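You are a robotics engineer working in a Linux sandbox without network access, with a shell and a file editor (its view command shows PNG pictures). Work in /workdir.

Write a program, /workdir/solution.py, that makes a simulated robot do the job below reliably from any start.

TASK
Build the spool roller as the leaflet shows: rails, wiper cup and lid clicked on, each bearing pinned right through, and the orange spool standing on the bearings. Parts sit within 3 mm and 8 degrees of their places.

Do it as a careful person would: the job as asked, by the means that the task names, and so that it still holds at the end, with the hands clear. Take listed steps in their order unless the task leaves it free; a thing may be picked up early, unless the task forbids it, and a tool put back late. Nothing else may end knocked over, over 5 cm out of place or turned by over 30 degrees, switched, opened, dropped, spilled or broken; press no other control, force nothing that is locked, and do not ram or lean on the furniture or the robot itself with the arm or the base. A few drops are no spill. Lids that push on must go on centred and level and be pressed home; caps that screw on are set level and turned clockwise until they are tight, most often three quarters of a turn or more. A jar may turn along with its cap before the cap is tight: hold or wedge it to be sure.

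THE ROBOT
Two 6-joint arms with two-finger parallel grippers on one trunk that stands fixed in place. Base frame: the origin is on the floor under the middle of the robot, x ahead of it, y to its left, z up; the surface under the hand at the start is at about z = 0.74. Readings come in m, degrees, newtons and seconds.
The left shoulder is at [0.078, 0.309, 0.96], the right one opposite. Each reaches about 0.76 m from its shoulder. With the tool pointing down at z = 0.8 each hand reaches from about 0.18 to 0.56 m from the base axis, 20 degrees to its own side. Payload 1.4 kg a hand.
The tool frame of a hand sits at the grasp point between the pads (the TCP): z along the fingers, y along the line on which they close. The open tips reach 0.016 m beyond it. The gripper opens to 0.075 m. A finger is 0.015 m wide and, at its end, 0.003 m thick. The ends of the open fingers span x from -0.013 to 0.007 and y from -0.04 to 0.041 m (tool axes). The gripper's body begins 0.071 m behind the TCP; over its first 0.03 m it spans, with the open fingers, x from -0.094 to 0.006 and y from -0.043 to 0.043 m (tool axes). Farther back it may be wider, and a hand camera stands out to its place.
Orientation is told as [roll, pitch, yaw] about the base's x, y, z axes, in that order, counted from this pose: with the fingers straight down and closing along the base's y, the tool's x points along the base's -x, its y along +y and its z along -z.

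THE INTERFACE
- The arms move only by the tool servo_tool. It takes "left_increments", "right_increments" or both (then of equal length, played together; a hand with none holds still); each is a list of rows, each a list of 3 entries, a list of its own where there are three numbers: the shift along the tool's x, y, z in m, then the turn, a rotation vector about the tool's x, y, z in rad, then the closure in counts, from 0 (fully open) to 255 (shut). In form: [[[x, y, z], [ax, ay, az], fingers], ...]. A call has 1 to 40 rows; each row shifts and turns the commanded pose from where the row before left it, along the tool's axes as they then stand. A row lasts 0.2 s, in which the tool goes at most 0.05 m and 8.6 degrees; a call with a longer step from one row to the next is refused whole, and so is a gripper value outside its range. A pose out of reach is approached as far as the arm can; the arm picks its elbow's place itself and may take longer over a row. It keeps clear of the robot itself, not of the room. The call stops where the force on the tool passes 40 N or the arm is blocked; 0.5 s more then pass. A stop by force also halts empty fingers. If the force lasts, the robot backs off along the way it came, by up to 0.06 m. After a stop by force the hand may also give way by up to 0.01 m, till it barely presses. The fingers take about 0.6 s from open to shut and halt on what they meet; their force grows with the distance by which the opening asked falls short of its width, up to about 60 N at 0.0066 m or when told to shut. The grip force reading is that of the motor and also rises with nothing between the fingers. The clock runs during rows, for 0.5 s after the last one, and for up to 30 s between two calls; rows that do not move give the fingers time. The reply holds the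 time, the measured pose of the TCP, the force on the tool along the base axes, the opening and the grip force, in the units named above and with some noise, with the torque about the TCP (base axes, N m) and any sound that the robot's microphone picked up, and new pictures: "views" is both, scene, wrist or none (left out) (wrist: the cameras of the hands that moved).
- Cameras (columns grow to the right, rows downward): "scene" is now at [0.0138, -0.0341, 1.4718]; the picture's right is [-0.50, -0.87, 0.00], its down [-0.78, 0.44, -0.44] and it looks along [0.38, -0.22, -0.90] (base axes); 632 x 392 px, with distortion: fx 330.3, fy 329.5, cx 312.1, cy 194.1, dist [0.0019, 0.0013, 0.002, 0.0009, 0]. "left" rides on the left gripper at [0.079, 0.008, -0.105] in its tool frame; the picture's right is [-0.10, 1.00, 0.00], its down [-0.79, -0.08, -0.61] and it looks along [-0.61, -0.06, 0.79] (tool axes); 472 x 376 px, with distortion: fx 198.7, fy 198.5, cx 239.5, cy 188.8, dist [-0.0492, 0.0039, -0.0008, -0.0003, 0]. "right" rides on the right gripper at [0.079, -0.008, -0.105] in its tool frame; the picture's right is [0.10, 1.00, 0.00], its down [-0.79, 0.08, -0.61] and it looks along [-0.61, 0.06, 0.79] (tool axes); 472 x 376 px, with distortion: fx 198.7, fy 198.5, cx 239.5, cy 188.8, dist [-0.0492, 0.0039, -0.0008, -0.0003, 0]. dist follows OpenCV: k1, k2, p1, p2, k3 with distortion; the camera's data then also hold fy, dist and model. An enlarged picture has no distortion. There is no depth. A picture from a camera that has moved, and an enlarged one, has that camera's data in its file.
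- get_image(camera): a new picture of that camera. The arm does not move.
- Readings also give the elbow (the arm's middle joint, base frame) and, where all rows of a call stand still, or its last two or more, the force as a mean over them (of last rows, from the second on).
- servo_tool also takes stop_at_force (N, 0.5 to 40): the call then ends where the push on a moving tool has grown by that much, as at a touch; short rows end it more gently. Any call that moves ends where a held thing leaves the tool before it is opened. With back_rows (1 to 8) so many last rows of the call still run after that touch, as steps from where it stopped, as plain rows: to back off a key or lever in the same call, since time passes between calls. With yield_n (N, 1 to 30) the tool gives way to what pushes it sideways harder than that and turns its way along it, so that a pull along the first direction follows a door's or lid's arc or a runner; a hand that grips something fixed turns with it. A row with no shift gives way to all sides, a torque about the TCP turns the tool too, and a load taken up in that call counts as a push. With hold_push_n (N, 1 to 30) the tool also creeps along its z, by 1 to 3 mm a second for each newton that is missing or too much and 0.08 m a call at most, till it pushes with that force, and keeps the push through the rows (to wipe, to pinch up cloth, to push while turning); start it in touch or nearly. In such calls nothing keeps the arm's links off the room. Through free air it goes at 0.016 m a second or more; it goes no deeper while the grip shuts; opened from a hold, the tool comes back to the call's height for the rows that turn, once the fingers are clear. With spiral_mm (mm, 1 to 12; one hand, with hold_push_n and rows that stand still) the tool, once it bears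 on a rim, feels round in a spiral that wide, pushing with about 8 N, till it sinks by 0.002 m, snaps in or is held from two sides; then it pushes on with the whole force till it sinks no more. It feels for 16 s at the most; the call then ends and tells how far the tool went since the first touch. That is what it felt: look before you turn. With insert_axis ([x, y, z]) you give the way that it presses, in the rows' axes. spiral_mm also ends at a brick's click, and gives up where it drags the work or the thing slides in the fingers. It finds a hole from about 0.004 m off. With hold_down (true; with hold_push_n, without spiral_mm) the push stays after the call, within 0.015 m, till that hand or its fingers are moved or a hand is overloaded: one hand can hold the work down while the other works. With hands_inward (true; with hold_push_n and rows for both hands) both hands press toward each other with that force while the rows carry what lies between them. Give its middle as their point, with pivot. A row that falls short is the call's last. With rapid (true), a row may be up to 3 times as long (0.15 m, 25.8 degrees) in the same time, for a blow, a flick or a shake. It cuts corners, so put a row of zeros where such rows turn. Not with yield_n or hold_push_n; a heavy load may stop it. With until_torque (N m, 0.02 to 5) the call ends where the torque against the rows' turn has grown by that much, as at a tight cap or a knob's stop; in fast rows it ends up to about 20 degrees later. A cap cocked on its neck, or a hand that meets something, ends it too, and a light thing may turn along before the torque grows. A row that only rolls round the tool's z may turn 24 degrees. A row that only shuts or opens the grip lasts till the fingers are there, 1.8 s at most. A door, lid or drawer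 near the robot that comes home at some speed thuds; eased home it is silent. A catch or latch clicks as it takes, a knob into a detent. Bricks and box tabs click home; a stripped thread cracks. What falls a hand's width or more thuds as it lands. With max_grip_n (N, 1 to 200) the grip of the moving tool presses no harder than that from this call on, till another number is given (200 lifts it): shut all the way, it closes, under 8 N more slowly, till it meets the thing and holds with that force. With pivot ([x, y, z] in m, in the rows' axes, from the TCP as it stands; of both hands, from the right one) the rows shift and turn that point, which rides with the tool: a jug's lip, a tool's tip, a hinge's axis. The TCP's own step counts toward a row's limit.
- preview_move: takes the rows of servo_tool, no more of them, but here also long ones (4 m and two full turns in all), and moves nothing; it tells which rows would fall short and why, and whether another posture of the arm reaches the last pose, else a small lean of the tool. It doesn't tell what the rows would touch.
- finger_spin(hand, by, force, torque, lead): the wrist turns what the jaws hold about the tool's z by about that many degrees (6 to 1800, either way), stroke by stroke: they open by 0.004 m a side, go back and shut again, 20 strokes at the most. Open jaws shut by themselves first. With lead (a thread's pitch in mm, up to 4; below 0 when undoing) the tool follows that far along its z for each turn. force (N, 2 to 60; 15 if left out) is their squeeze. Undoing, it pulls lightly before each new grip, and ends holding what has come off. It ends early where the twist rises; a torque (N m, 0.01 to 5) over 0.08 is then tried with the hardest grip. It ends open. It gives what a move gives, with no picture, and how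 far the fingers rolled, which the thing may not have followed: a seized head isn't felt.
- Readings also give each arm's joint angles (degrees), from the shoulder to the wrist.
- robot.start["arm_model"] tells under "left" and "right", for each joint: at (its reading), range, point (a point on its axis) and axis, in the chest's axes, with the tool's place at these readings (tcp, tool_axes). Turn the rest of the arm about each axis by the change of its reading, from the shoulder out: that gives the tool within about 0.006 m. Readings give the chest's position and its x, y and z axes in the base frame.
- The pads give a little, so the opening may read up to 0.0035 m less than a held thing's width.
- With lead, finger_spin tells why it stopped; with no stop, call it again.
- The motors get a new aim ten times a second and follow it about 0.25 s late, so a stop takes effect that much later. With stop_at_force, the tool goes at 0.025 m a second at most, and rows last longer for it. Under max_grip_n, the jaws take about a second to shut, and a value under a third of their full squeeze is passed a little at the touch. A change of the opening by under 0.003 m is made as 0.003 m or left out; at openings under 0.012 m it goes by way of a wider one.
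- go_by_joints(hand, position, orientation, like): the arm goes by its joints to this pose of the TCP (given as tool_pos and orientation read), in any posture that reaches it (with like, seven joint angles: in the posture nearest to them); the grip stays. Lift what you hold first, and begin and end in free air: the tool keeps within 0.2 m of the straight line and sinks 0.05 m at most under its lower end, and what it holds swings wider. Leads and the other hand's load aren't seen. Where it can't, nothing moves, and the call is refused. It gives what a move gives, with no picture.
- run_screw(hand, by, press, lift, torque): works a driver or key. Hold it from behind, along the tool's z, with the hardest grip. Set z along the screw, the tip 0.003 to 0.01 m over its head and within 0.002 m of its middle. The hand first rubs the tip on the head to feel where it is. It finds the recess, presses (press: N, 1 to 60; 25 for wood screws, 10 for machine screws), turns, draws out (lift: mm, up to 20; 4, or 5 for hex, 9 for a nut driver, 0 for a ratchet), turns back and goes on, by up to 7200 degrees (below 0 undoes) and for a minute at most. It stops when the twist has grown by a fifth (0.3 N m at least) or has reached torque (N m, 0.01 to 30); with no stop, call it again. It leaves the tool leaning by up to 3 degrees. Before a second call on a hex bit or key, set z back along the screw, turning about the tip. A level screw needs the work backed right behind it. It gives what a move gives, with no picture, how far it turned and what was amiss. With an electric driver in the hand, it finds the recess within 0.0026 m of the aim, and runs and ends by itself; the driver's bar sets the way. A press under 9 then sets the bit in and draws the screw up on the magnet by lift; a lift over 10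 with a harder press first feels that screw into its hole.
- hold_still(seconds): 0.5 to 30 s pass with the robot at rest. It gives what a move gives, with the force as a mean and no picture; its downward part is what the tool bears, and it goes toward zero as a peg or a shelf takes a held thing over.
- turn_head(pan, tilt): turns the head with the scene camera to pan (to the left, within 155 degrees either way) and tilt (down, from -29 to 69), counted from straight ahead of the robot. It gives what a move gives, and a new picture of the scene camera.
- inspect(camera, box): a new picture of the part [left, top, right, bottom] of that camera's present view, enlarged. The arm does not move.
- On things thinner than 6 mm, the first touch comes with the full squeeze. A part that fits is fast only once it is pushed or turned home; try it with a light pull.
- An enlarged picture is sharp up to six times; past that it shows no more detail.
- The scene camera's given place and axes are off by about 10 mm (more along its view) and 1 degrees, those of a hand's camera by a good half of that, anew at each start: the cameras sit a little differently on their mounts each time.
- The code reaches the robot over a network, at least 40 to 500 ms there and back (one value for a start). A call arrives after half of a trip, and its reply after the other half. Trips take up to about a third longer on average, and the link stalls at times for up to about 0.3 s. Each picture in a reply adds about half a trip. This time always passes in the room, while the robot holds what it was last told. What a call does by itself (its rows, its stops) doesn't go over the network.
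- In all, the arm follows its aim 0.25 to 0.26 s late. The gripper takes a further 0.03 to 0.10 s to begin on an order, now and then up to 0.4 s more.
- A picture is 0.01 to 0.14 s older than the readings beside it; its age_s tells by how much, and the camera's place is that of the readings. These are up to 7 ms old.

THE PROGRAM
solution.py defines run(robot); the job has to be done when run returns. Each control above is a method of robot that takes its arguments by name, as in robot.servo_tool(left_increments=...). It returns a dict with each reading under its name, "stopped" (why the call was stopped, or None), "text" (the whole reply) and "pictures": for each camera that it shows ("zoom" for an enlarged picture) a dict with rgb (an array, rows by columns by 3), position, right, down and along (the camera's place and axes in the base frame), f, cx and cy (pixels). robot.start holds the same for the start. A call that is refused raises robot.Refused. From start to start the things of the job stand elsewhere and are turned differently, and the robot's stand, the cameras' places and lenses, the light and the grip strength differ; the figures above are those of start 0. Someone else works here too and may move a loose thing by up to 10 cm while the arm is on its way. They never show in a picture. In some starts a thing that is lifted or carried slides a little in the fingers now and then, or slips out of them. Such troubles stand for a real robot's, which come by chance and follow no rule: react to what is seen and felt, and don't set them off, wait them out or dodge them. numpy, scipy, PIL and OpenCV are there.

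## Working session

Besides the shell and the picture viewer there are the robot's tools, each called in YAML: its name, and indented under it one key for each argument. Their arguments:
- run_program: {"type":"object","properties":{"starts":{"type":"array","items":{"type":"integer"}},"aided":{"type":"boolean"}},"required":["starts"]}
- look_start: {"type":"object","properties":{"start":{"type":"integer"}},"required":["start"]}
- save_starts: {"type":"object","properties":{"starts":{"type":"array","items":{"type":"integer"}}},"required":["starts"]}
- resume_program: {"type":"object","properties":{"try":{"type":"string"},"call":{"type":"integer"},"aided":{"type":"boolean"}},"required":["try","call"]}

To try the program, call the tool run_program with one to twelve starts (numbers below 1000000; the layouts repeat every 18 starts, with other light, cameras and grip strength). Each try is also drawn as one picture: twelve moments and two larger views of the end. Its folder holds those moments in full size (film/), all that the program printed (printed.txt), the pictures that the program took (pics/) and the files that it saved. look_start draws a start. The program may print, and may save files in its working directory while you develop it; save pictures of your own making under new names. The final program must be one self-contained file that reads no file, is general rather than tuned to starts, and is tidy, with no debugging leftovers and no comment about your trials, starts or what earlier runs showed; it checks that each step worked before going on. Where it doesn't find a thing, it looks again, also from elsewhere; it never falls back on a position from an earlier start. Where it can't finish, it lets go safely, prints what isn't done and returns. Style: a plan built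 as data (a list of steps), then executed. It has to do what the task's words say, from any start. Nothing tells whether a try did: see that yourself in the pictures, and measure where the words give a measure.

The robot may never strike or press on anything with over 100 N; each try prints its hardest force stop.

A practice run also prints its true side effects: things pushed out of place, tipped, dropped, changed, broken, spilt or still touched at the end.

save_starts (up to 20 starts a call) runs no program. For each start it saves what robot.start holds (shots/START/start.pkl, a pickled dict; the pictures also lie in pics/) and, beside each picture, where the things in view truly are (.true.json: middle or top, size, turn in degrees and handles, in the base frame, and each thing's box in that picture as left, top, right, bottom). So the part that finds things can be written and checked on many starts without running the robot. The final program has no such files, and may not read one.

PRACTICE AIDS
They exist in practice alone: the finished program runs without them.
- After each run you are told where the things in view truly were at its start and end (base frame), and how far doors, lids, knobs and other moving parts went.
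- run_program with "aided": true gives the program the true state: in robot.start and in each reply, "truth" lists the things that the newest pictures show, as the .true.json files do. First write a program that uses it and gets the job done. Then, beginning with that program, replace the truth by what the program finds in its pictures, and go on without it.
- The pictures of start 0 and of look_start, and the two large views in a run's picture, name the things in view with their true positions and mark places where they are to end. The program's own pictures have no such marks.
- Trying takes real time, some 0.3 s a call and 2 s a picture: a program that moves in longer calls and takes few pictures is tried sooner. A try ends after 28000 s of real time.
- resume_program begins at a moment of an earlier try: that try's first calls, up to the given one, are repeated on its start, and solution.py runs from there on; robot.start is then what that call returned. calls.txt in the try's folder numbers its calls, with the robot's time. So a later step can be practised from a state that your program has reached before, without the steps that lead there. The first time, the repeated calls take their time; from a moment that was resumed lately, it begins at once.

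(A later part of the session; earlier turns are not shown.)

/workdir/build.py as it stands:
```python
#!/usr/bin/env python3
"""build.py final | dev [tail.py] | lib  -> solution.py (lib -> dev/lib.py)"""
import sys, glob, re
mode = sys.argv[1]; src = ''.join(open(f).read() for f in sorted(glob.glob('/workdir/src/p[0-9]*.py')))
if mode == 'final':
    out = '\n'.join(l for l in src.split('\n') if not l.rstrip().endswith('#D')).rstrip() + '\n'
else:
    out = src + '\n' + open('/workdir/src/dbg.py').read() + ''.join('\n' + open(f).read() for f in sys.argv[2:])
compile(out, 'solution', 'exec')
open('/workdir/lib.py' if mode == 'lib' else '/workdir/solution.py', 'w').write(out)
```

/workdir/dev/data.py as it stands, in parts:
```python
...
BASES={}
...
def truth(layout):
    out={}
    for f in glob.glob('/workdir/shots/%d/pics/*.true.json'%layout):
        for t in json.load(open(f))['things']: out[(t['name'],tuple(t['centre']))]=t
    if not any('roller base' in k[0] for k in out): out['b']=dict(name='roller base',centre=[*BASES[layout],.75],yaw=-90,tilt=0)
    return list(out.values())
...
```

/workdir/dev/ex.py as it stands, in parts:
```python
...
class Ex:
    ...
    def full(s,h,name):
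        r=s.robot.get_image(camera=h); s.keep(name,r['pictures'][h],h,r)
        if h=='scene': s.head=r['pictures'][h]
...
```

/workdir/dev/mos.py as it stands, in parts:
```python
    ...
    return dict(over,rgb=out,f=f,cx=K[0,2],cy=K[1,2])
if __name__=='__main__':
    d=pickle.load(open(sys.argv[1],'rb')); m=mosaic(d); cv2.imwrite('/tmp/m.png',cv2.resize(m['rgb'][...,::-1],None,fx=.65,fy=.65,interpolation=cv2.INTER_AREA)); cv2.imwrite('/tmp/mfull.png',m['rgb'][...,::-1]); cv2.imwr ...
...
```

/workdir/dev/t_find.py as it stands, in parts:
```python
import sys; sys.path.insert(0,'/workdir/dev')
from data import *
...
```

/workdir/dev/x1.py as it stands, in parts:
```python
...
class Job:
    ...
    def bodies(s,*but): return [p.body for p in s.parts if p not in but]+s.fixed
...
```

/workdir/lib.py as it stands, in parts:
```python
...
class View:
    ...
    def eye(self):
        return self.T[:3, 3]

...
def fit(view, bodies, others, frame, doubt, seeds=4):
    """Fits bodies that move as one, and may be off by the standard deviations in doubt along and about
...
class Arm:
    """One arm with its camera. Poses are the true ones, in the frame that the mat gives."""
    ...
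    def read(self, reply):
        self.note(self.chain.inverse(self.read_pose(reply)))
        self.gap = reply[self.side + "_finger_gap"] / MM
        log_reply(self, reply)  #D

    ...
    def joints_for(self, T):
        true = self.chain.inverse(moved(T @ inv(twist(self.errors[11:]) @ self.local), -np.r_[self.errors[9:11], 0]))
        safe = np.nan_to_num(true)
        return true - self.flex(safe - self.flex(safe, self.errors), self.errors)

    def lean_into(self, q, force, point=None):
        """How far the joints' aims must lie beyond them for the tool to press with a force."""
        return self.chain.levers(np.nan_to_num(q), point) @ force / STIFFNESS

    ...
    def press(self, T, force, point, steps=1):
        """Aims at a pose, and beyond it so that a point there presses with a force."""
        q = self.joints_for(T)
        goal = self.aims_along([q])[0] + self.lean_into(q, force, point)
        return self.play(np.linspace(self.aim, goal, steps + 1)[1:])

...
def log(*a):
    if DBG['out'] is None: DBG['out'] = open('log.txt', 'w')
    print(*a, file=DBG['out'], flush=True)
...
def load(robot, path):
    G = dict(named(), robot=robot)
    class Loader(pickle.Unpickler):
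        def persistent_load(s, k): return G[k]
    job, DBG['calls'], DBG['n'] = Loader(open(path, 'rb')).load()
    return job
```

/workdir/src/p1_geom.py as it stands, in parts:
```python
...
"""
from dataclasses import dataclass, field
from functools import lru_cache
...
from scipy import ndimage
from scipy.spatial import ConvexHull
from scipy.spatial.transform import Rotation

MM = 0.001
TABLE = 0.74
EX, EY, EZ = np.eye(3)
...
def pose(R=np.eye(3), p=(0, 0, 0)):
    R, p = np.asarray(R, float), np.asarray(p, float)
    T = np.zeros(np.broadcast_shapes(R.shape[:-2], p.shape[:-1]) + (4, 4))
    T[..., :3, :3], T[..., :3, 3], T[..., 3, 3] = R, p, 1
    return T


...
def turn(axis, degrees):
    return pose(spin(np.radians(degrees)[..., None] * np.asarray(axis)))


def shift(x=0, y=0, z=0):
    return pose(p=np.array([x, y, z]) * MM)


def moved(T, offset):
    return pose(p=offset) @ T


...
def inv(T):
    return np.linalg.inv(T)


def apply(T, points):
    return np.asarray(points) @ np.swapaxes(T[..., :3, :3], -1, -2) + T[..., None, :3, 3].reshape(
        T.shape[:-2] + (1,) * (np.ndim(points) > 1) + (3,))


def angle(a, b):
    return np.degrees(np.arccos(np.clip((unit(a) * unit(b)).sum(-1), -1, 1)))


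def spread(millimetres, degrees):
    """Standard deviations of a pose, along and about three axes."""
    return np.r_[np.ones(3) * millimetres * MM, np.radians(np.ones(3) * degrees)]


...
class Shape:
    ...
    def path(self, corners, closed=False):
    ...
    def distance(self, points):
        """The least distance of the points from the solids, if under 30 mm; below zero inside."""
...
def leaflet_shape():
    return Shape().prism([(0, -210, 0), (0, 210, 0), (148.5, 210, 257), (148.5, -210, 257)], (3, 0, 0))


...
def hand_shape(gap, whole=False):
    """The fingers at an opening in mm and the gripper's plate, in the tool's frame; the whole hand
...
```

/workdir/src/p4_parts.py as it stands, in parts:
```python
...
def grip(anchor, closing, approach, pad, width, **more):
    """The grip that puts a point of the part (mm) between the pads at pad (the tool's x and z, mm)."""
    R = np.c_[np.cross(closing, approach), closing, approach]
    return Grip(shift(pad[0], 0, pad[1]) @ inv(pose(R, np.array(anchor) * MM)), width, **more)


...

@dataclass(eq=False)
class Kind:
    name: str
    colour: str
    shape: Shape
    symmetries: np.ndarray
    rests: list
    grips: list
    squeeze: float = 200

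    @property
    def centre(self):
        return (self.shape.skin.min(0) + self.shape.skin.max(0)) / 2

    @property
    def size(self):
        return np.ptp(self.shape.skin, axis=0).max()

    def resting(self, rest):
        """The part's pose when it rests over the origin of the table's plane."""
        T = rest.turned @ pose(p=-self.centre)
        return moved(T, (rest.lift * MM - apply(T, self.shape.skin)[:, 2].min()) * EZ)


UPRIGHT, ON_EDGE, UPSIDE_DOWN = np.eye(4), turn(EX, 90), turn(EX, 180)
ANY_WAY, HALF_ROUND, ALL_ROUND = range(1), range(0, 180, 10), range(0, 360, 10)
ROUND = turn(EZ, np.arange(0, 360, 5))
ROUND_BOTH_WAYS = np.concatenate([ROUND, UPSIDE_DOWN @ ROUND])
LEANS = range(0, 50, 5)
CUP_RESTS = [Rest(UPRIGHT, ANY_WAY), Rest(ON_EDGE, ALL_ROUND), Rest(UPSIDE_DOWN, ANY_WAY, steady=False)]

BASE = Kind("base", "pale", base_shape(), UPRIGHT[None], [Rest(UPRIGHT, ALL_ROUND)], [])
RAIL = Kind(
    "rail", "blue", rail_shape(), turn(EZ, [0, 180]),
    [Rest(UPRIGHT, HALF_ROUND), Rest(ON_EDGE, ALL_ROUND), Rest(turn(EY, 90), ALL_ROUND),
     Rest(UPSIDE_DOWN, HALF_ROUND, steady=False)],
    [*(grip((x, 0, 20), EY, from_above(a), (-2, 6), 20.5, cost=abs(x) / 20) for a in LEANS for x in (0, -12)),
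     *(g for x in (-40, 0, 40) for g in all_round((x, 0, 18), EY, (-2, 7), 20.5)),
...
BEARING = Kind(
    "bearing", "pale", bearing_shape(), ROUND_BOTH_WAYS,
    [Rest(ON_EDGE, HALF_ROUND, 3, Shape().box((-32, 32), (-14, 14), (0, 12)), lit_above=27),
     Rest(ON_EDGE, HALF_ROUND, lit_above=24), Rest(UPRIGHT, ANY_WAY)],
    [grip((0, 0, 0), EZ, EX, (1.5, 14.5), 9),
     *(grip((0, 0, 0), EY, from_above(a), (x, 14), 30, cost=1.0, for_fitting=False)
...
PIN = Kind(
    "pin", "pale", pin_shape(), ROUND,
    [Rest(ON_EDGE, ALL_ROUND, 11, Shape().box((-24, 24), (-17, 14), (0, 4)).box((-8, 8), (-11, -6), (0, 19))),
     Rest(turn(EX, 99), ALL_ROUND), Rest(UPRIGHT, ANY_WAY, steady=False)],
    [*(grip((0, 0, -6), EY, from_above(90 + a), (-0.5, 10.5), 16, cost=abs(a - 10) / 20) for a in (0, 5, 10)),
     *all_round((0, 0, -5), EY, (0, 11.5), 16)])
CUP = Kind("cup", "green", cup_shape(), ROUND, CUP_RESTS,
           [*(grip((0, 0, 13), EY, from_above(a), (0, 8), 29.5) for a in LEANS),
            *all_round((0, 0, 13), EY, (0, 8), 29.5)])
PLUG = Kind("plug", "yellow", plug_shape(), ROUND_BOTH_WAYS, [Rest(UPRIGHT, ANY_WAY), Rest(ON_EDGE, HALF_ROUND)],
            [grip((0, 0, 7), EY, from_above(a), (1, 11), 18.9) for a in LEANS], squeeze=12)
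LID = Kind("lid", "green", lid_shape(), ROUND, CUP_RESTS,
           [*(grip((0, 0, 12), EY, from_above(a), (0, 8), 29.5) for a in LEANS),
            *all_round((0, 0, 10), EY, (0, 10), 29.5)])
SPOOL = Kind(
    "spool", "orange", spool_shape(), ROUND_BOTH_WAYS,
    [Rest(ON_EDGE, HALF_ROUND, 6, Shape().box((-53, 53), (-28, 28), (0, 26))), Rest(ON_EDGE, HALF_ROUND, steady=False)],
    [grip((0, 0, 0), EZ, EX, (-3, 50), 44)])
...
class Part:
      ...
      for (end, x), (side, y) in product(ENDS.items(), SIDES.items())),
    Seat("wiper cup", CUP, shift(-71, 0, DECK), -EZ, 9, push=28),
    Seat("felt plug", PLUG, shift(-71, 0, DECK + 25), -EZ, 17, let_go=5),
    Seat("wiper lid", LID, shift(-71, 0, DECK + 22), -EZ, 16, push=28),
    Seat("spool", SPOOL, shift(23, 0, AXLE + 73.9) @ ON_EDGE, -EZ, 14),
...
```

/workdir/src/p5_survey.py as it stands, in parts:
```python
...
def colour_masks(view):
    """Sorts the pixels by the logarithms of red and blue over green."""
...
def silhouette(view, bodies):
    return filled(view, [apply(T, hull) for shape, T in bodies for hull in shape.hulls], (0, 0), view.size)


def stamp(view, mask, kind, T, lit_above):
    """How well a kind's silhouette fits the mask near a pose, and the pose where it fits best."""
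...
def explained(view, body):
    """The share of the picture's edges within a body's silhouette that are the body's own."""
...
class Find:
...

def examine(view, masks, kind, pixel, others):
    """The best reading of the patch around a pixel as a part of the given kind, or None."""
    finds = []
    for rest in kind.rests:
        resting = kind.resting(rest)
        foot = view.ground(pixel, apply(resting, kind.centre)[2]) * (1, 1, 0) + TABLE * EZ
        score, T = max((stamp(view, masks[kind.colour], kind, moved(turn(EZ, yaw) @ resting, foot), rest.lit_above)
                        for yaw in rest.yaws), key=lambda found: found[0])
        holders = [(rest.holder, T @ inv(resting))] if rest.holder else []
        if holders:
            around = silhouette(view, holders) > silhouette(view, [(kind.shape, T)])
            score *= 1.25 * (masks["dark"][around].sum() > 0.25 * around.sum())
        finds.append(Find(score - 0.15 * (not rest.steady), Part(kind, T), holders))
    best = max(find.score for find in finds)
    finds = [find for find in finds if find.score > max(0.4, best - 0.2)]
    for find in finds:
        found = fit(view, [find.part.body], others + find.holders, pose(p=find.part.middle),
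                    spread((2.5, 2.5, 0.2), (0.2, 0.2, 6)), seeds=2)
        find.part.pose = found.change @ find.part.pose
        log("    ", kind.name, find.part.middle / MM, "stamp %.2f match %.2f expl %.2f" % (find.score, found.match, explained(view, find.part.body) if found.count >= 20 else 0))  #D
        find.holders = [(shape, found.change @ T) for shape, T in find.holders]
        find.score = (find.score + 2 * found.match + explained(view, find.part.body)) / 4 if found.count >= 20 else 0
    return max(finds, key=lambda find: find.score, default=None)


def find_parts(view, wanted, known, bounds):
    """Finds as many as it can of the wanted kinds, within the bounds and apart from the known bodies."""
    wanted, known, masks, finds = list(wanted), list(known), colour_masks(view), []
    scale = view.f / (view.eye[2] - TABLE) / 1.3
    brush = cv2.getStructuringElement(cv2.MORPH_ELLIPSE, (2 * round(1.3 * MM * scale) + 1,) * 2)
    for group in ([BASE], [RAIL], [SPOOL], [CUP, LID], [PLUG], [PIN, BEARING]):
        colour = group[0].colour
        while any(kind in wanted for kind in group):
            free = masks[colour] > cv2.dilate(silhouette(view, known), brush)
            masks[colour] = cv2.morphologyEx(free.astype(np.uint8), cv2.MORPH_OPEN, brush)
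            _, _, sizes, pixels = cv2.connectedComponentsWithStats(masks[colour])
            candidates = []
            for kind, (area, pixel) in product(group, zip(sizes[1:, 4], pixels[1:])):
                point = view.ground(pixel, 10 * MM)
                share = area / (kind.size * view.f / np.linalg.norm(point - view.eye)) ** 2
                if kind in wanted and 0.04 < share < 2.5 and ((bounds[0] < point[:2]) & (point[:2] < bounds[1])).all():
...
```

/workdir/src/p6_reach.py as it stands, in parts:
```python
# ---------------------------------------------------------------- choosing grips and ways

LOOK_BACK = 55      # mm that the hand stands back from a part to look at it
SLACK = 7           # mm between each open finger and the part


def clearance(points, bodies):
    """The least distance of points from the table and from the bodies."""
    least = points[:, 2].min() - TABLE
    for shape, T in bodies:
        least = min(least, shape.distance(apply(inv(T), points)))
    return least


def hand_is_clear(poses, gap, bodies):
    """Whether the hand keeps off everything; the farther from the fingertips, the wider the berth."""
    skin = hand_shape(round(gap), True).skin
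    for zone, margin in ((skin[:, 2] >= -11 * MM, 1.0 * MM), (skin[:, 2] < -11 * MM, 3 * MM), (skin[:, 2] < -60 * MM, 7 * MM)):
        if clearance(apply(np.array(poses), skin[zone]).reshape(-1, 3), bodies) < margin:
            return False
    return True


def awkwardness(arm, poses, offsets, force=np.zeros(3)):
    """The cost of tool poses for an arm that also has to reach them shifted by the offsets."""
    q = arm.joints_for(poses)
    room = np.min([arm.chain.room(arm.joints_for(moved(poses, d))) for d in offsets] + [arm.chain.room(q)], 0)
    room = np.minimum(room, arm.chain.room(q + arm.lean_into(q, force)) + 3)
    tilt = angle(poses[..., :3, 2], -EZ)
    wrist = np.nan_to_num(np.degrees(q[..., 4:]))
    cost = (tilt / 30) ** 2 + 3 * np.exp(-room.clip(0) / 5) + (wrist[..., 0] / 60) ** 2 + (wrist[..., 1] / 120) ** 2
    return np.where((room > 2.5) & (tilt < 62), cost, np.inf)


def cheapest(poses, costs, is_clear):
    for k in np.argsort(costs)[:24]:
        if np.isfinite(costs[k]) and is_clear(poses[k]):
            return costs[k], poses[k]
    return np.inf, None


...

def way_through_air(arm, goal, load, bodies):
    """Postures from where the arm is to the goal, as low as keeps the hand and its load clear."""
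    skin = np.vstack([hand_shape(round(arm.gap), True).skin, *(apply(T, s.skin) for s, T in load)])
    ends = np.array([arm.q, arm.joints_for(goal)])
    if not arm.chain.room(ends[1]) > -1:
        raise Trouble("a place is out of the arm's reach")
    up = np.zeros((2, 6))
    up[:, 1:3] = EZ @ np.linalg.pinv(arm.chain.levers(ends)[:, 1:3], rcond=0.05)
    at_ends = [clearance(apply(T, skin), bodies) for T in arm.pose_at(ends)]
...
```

```bash
cd /workdir && python3 - <<'E'
s=open('src/p5_survey.py').read()
a=s.index('def examine('); 
s=s[:a]+'''def examine(view, masks, kind, pixel, others):
    """The ways in which the patch around a pixel could be a part of the given kind."""
    finds = []
    for rest in kind.rests:
        resting = kind.resting(rest)
        foot = view.ground(pixel, apply(resting, kind.centre)[2]) * (1, 1, 0) + TABLE * EZ
        score, T = max((stamp(view, masks[kind.colour], kind, moved(turn(EZ, yaw) @ resting, foot), rest.lit_above)
                        for yaw in rest.yaws), key=lambda found: found[0])
        holders = [(rest.holder, T @ inv(resting))] if rest.holder else []
        around = silhouette(view, holders) > silhouette(view, [(kind.shape, T)])
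        if score > 0.4 and masks["dark"][around].sum() >= 0.25 * around.sum():
            finds.append(Find(score - 0.15 * (not rest.steady), Part(kind, T), holders))
            if holders:
                break
    finds = [find for find in finds if find.score > max(f.score for f in finds) - 0.2]
    for find in finds:
        found = fit(view, [find.part.body], others + find.holders, pose(p=find.part.middle),
                    spread((2.5, 2.5, 0.2), (0.2, 0.2, 6)), seeds=2)
        find.part.pose = found.change @ find.part.pose
        log("    ", kind.name, find.part.middle / MM, "stamp %.2f match %.2f expl %.2f" % (find.score, found.match, explained(view, find.part.body) if found.count >= 20 else 0))  #D
        find.holders = [(shape, found.change @ T) for shape, T in find.holders]
        find.score = (find.score + 2 * found.match + explained(view, find.part.body)) / 4 if found.count >= 20 else 0
    return finds


def find_parts(view, wanted, known, bounds):
    """Finds as many as it can of the wanted kinds, within the bounds and apart from the known bodies."""
    wanted, known, masks, finds = list(wanted), list(known), colour_masks(view), []
    scale = view.f / (view.eye[2] - TABLE) / 1.3
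    brush = cv2.getStructuringElement(cv2.MORPH_ELLIPSE, (2 * round(1.3 * MM * scale) + 1,) * 2)
    for group in ([BASE], [RAIL], [SPOOL], [CUP, LID], [PLUG], [PIN, BEARING]):
        colour = group[0].colour
        while any(kind in wanted for kind in group):
            free = masks[colour] > cv2.dilate(silhouette(view, known), brush)
            masks[colour] = cv2.morphologyEx(free.astype(np.uint8), cv2.MORPH_OPEN, brush)
            _, _, sizes, pixels = cv2.connectedComponentsWithStats(masks[colour])
            readings = []
            for area, pixel in zip(sizes[1:, 4], pixels[1:]):
                point = view.ground(pixel, 10 * MM)
                breadth = np.sqrt(area) * np.linalg.norm(point - view.eye) / view.f
                if ((bounds[0] < point[:2]) & (point[:2] < bounds[1])).all():
                    options = [find for kind in group if kind in wanted and 0.2 < breadth / kind.size < 1.6
                               for find in examine(view, masks, kind, pixel, known)]
                    readings += sorted(options, key=lambda find: -find.score)[:1]
            before = len(finds)
            for find in sorted(readings, key=lambda find: -find.score):
                apart = all(np.linalg.norm(find.part.middle - other.part.middle) > 14 * MM for other in finds)
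                if find.score > 0.55 and find.part.kind in wanted and apart:
                    wanted.remove(find.part.kind)
                    known.append(find.part.body)
                    finds.append(find)
            if len(finds) == before:
                break
    return finds


'''
open('src/p5_survey.py','w').write(s)

s=open('src/p4_parts.py').read()
a=s.index('@dataclass(eq=False)\nclass Seat')
s=s[:a]+'''@dataclass(eq=False)
class Seat:
    """A step of the plan: where a part belongs, in the base plate's frame, and how it gets there."""
    name: str
    kind: Kind
    pose: np.ndarray
    way_in: np.ndarray
    travel: float           # mm from the first touch to the seat
    let_go: float = 0       # mm short of the seat where the fingers may leave it
    clicks: bool = False    # it is pressed until it snaps
    pinched: bool = False   # it is started by hand, and then pinched home between the fingertips
    keyed: bool = False     # a square socket underneath has to meet a square peg

    @property
    def symmetries(self):
        return turn(EZ, range(0, 360, 90)) if self.keyed else self.kind.symmetries


DECK = 11.7
AXLE = DECK + 27
SIDES = {"left": 1, "right": -1}
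CORNERS = [(f"{end} {side}", x, y) for side, y in SIDES.items() for end, x in (("far", 65), ("near", -19))]

PLAN = [
    *(Seat(f"{side} rail", RAIL, shift(23, 20.5 * y, DECK), -EZ, 9, clicks=True) for side, y in SIDES.items()),
    *(Seat(f"{name} bearing", BEARING, shift(x, 20.5 * y, AXLE - 0.7) @ ON_EDGE, -EZ, 24.2, let_go=14)
      for name, x, y in CORNERS),
    *(Seat(f"{name} pin", PIN, shift(x, 30.75 * y, AXLE) @ turn(EX, 90 * y), -y * EY, 23, let_go=13, pinched=True)
      for name, x, y in CORNERS),
    Seat("wiper cup", CUP, shift(-71, 0, DECK), -EZ, 9, clicks=True, keyed=True),
    Seat("felt plug", PLUG, shift(-71, 0, DECK + 25), -EZ, 17, let_go=4),
    Seat("wiper lid", LID, shift(-71, 0, DECK + 22), -EZ, 16, clicks=True),
    Seat("spool", SPOOL, shift(23, 0, AXLE + 73.9) @ ON_EDGE, -EZ, 14),
]


'''
open('src/p4_parts.py','w').write(s)
s=open('src/p1_geom.py').read()
s=s.replace("from scipy.spatial import ConvexHull\n","from scipy.sparse.csgraph import dijkstra\nfrom scipy.spatial import ConvexHull\n")
open('src/p1_geom.py','w').write(s)

s=open('src/p6_reach.py').read()
a=s.index('def way_through_air')
s='''# ---------------------------------------------------------------- choosing grips and ways

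LOOK_BACK = 55      # mm that the hand stands back from a part to look at it
SLACK = 6           # mm between each open finger and the part
HARDEST_PUSH = 32   # newtons
DETOUR = 2.5        # the cost of setting a part down on the way


def clearance(points, bodies):
    """The least distance of points from the table and from the bodies."""
    least = points[:, 2].min() - TABLE
    for shape, T in bodies:
        least = min(least, shape.distance(apply(inv(T), points)))
    return least


def hand_is_clear(poses, gap, bodies, margin=0):
    """Whether the hand keeps off everything; the farther from the fingertips, the wider the berth."""
    skin = hand_shape(round(gap), True).skin
    back = -skin[:, 2] / MM
    return all(clearance(apply(np.array(poses), skin[zone]).reshape(-1, 3), bodies) >= (berth + margin) * MM
               for zone, berth in ((back <= 11, 1), ((back > 11) & (back <= 60), 2.5), (back > 60, 5)))


def awkwardness(arm, poses, lift=0 * EZ, back=0, force=0 * EZ):
    """The cost of tool poses from which an arm also has to lift, to stand back, and to press."""
    outline = np.vstack(hand_shape(20, True).hulls)
    tilt = angle(poses[..., :3, 2], -EZ)
    usable = tilt < 62
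    usable[usable] = (poses[usable][:, 2, :3] @ outline.T).min(1) + poses[usable][:, 2, 3] > TABLE
    costs, poses = np.full(usable.shape, np.inf), poses[usable]
    if len(poses):
        q, lifted, behind = arm.joints_for(np.array([poses, moved(poses, lift), poses @ shift(z=-back)]))
        room = arm.chain.room(np.array([q, lifted, behind])).min(0)
        room = np.minimum(room, arm.chain.room(q + arm.lean_into(q, force)) + 3)
        wrist = np.degrees(q[:, 4:]) / (60, 120)
        cost = (tilt[usable] / 30) ** 2 + 3 * np.exp(-room.clip(0) / 5) + (wrist ** 2).sum(1)
        costs[usable] = np.where(room > 2.5, cost, np.inf)
    return costs


def cheapest(poses, costs, is_clear):
    for k in np.argsort(costs)[:24]:
        if np.isfinite(costs[k]) and is_clear(poses[k]):
            return costs[k], poses[k]
    return np.inf, None


def best_pick(arm, kind, place, grip, bodies):
    """The cost and the tool's pose for taking a part from a place, or for setting it down there."""
    poses = place @ kind.symmetries @ inv(grip.hold)
    return cheapest(poses, awkwardness(arm, poses, 22 * MM * EZ, LOOK_BACK), lambda T: hand_is_clear(
        [T @ shift(z=-d) for d in (0, 10, 25, LOOK_BACK)], grip.width + 2 * SLACK, bodies))


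def best_fitting(arm, seat, frame, grip, bodies):
    """The cost and the tool's pose for putting a held part on its seat."""
    way_in = frame[:3, :3] @ seat.way_in
    poses = frame @ seat.pose @ seat.symmetries @ inv(grip.hold)
    out, end = -way_in * (seat.travel + 20) * MM, -way_in * seat.let_go * MM
    costs = awkwardness(arm, poses, out, 25, way_in * 25 * seat.clicks)
    return cheapest(poses, costs, lambda T: hand_is_clear(
        [moved(T, end), moved(T, out), moved(T, end) @ shift(z=-20)], grip.width + 6, bodies))


def free_spots(arms, part, bounds, bodies):
    """A few places on the mat, well apart, where both arms can reach a part that is set down."""
    xs, ys = (np.arange(low + 0.035, high - 0.035, 0.02) for low, high in bounds.T)
    spots = np.array([(x, y, TABLE) for x, y in product(xs, ys)])
    ground = np.vstack([apply(T, shape.skin) for shape, T in bodies])[:, :2]
    room = KDTree(ground).query(spots[:, :2])[0] - part.kind.size / 2
    reach = np.max([np.linalg.norm((spots - arm.chain.origin)[:, :2], axis=1) for arm in arms], 0)
    merit = np.minimum(room, 0.045) - 0.5 * reach.clip(0.42) - 0.05 * np.linalg.norm(spots - part.middle, axis=1)
    chosen = []
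    for k in np.argsort(-merit):
        if len(chosen) < 6 and room[k] > 8 * MM and all(np.linalg.norm(spots[k] - s) > 0.07 for s in chosen):
            chosen.append(spots[k])
    return chosen


@dataclass
class Carry:
    cost: float
    part: Part
    arm: Arm
    grip: Grip
    stop: np.ndarray        # where the part is set down to be taken anew, or None if it goes to its seat


def plan_carry(arms, part, seat, frame, spots, bodies):
    """The first carry of the cheapest route from a part's place to its seat, or None. Places and grips
    form a graph; a link's cost is first guessed without regard to obstacles, and checked once it is used."""
    kind = part.kind
    hands = [(arm, g) for arm in arms for g in kind.grips if spots or g.for_fitting]
    places = [part.pose] + [moved(turn(EZ, yaw) @ kind.resting(rest), spot) for spot in spots for rest in kind.rests
                            if rest.steady and not rest.holder for yaw in rest.yaws[::2]]
    turned = np.array(places)[:, None] @ kind.symmetries[::1 + len(kind.symmetries) // 36]
    guesses = np.array([awkwardness(arm, turned @ inv(g.hold), 22 * MM * EZ, LOOK_BACK).min(1) for arm, g in hands])
    extra = np.array([0.01 + g.cost for _, g in hands])
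    count, end = len(places), len(places) + len(hands)
    links = np.full((end + 1, end + 1), np.inf)
    links[:count, count:end] = guesses.T + extra
    links[count:end, 1:count] = guesses[:, 1:] + DETOUR
    links[count:end, end] = [0.01 if g.for_fitting else np.inf for _, g in hands]
    checked = set()
    while len(checked) < 400:
        costs, before = dijkstra(links, indices=0, return_predecessors=True)
        if not np.isfinite(costs[end]):
            break
        route = [end]
        while route[0]:
            route.insert(0, before[route[0]])
        unchecked = [link for link in map(tuple, map(sorted, zip(route, route[1:]))) if link not in checked]
        if not unchecked:
            return Carry(costs[end], part, *hands[route[1] - count], None if route[2] == end else places[route[2]])
        a, b = unchecked[-1] if unchecked[-1][1] == end else unchecked[0]
        checked.add((a, b))
        if b == end:
            arm, g = hands[a - count]
            links[a, b] = 0.01 + max(best_fitting(arm, seat, frame, replace(g, hold=g.hold @ turn(EZ, key)), bodies)[0]
                                     for key in range(0, 90 if seat.keyed else 1, 15))
        else:
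            arm, g = hands[b - count]
            cost = best_pick(arm, kind, places[a], g, bodies)[0]
            links[a, b], links[b, a] = cost + extra[b - count], cost + DETOUR if a else np.inf
    log("   no route", len(checked))  #D
    return None


'''+s[a:]
open('src/p6_reach.py','w').write(s)
s=open('src/p1_geom.py').read()
s=s.replace("import dataclass, field","import dataclass, replace").replace("import ConvexHull\n","import ConvexHull, KDTree\n")
open('src/p1_geom.py','w').write(s)
E
cat > dev/t_plan.py <<'E'
import sys; sys.path.insert(0,'/workdir/dev')
from data import *
class R: pass
def world(L,leaf_dx=.14):
    r=R(); r.start=pickle.load(open('/workdir/shots/%d/start.pkl'%L,'rb')); arms=[Arm(r,h) for h in SIDES]
    parts=[]; fixed=[]
    for t in truth(L):
        c=np.array(t['centre']); n=t['name']; on=pose(p=(c[0],c[1],TABLE))
        def put(kind,k,yaw):
            rest=kind.rests[k]; G=on@turn(EZ,yaw); parts.append(Part(kind,G@kind.resting(rest)))
            if rest.holder: fixed.append((rest.holder,G))
        if 'roller base' in n: base=on
        if 'rail' in n: put(RAIL,int(t['tilt']>45),t['yaw']+90 if t['tilt']<45 else -18)
        if 'bearing' in n: put(BEARING,0,0)
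        if 'pin' in n: put(PIN,0,0)
        if 'wiper cup' in n: put(CUP,0,0)
        if 'wiper lid' in n: put(LID,0,0)
        if 'plug' in n: put(PLUG,0,0)
        if 'spool' in n: put(SPOOL,0,5)
    fixed+=[(leaflet_shape(),base@shift(leaf_dx*1000,60,0)),(BASE.shape,base)]
    return arms,parts,fixed,base,np.array(BASES[L])+[(-.19,-.305),(.16,.305)]
if __name__=='__main__':
  for L in map(int,sys.argv[1:]):
    arms,parts,fixed,base,bounds=world(L); out=[]; t0=time.time()
    if len(parts)!=14: print(L,'parts',len(parts))
    for seat in PLAN:
        desc=''
        for it in range(4):
            cands=[p for p in parts if p.kind is seat.kind]; t=time.time()
            if not cands: break
            others=lambda p:[q.body for q in parts if q is not p]+fixed
            cs=[c for p in cands if (c:=plan_carry(arms,p,seat,base,[],others(p)))]
            if not cs or min(c.cost for c in cs)>7: cs=[c for p in cands if (c:=plan_carry(arms,p,seat,base,free_spots(arms,p,bounds,others(p)),others(p)))]
            if not cs: desc+='FAIL'; parts.remove(cands[0]); break
            c=min(cs,key=lambda c:c.cost); T1=best_pick(c.arm,seat.kind,c.part.pose,c.grip,others(c.part))[1]
            T2=best_fitting(c.arm,seat,base,c.grip,others(c.part))[1] if c.stop is None else best_pick(c.arm,seat.kind,c.stop,c.grip,others(c.part))[1]
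            desc+='%s%.0f(%.0f,%.0f)'%(c.arm.side[0].upper(),c.cost,angle(T1[:3,2],-EZ),angle(T2[:3,2],-EZ))+('[%.0fs]'%(time.time()-t) if time.time()-t>8 else '')
            if c.stop is None: parts.remove(c.part); break
            c.part.pose=c.stop; desc+='>'
        fixed.append((seat.kind.shape,base@seat.pose)); out.append(seat.kind.name[:2]+':'+desc)
    print(L,'%.0fs'%(time.time()-t0),' '.join(out),flush=True)
E
python3 build.py lib && (python3 dev/t_plan.py 0 1 2 3 4 5 6 7 8 > /tmp/p1.txt 2>&1 & python3 dev/t_plan.py 9 10 11 12 13 14 15 16 17 > /tmp/p2.txt 2>&1; wait; cat /tmp/p1.txt /tmp/p2.txt)
```

```text
0 7s ra:R0(5,5) ra:R4(0,0)>R0(5,5) be:R1(5,15) be:R0(10,5) be:R1(25,10) be:L3(25,35) pi:FAIL pi:L1(10,14) pi:L4(10,1)>R1(1,11) pi:L4(11,1)>R1(1,10) cu:R0(0,0) pl:R0(0,0) li:R0(0,0) sp:R1(10,15)
1 5s ra:R0(10,10) ra:R5(40,40) be:L1(0,30) be:L1(0,15) be:R2(35,15) be:L1(20,25) pi:FAIL pi:L1(10,11) pi:L4(10,1)>R1(1,11) pi:L4(11,1)>R1(1,10) cu:R0(0,0) pl:R0(0,0) li:R0(0,0) sp:R1(10,20)
2 6s ra:R1(20,20) ra:FAIL be:R2(15,30) be:L1(5,25) be:R3(45,25) be:L3(30,35) pi:FAIL pi:L1(10,14) pi:FAIL pi:L4(14,1)>R1(1,11) cu:R0(0,0) pl:L3(35,35) li:R0(5,5) sp:R1(10,25)
3 4s ra:R1(20,20) ra:R1(15,15) be:R2(15,30) be:L1(5,25) be:R3(45,25) be:L3(30,35) pi:FAIL pi:L1(10,14) pi:FAIL pi:L4(14,1)>R1(1,11) cu:R0(5,5) pl:R0(5,5) li:R0(5,5) sp:R1(10,25)
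4 5s ra:R3(35,35) ra:R10(45,45)>L2(25,25) be:L1(0,30) be:L0(5,10) be:L2(10,35) be:L1(25,15) pi:L1(10,18) pi:L1(10,11) pi:FAIL pi:L4(11,1)>R1(5,11) cu:L0(5,5) pl:L0(5,5) li:L0(5,5) sp:R2(15,35)
5 3s ra:R0(0,0) ra:R2(25,25) be:L0(0,5) be:L0(0,0) be:L0(5,10) be:L0(0,0) pi:L1(10,10) pi:L1(10,10) pi:L4(10,1)>R1(1,10) pi:L4(10,1)>R0(1,10) cu:L0(0,0) pl:L0(0,0) li:R0(0,0) sp:R0(5,10)
6 4s ra:R0(5,5) ra:R0(5,5) be:R1(5,15) be:R0(10,5) be:R1(25,10) be:L3(25,35) pi:FAIL pi:L1(10,14) pi:L4(10,1)>R1(1,11) pi:L4(11,1)>R1(1,10) cu:R0(0,0) pl:R1(25,25) li:R0(0,0) sp:R1(10,15)
7 3s ra:L1(20,20) ra:R2(25,25) be:L1(0,30) be:L0(5,10) be:L2(10,35) be:L1(25,15) pi:L1(10,18) pi:L1(10,11) pi:FAIL pi:L4(11,1)>R1(1,11) cu:L0(5,5) pl:L0(5,5) li:L0(5,5) sp:R2(15,35)
8 3s ra:R0(5,5) ra:L2(25,25) be:L0(0,15) be:L0(0,5) be:L1(0,20) be:L0(10,5) pi:L1(10,11) pi:L1(10,10) pi:L4(10,1)>R1(1,11) pi:L4(10,1)>R0(1,10) cu:R0(0,0) pl:L0(0,0) li:R0(0,0) sp:R1(5,15)
9 4s ra:L1(10,10) ra:L3(30,30) be:L0(0,10) be:L0(0,0) be:L0(0,15) be:L0(5,5) pi:L1(10,10) pi:L1(10,10) pi:L4(10,1)>R1(1,11) pi:L4(10,1)>R0(1,10) cu:L0(0,0) pl:L0(0,0) li:R0(5,5) sp:R1(5,20)
10 7s ra:FAIL ra:FAIL be:R2(15,30) be:L1(5,25) be:R3(45,25) be:L3(30,35) pi:FAIL pi:L1(10,14) pi:FAIL pi:L4(14,1)>R1(1,11) cu:R0(5,5) pl:R0(5,5) li:R0(5,5) sp:R1(10,25)
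11 3s ra:R0(0,0) ra:R0(0,0) be:R0(0,5) be:L0(0,5) be:R0(5,5) be:L0(5,5) pi:L1(10,11) pi:L1(10,10) pi:L4(10,1)>R1(5,10) pi:L4(10,1)>R1(5,10) cu:L0(0,0) pl:L0(5,5) li:R0(0,0) sp:R0(5,10)
12 3s ra:R1(15,15) ra:R0(10,10) be:L1(0,25) be:L0(0,10) be:L1(5,30) be:L1(15,15) pi:L1(10,14) pi:L1(10,10) pi:L4(10,1)>R1(1,11) pi:L4(11,1)>R0(1,10) cu:R0(0,0) pl:L0(5,5) li:R0(5,5) sp:R1(10,20)
13 3s ra:L1(20,20) ra:R2(25,25) be:L1(0,30) be:L0(5,10) be:L2(10,35) be:L1(25,15) pi:L1(10,18) pi:L1(10,11) pi:FAIL pi:L4(11,1)>R1(1,11) cu:L0(5,5) pl:L0(5,5) li:L1(15,15) sp:R2(15,35)
14 3s ra:L1(10,10) ra:R0(10,10) be:L0(0,10) be:L0(0,0) be:L0(0,15) be:L0(5,5) pi:L1(10,10) pi:L1(10,10) pi:L4(10,1)>R1(1,11) pi:L4(10,1)>R0(1,10) cu:L0(0,0) pl:L0(0,0) li:L0(5,5) sp:R1(5,20)
15 3s ra:R1(15,15) ra:R0(10,10) be:L1(0,25) be:L0(0,10) be:L1(5,30) be:L1(15,15) pi:L1(10,14) pi:L1(10,10) pi:L4(10,1)>R1(1,11) pi:L4(11,1)>R1(1,10) cu:L0(0,0) pl:R0(5,5) li:R0(5,5) sp:R1(10,20)
16 3s ra:L0(5,5) ra:R0(10,10) be:L0(0,10) be:L0(0,0) be:L0(0,15) be:L0(5,5) pi:L1(10,10) pi:L1(10,10) pi:L4(10,1)>R1(1,11) pi:L4(10,1)>R0(1,10) cu:L0(0,0) pl:L0(0,0) li:L0(5,5) sp:R1(5,20)
17 4s ra:R1(15,15) ra:R3(5,5)>R0(10,10) be:L1(0,25) be:L0(0,10) be:L1(5,30) be:L1(15,15) pi:L1(10,14) pi:L1(10,10) pi:L4(10,1)>R1(1,11) pi:L4(11,1)>R0(1,10) cu:L0(0,0) pl:R3(35,35) li:R0(5,5) sp:R1(10,20)
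```

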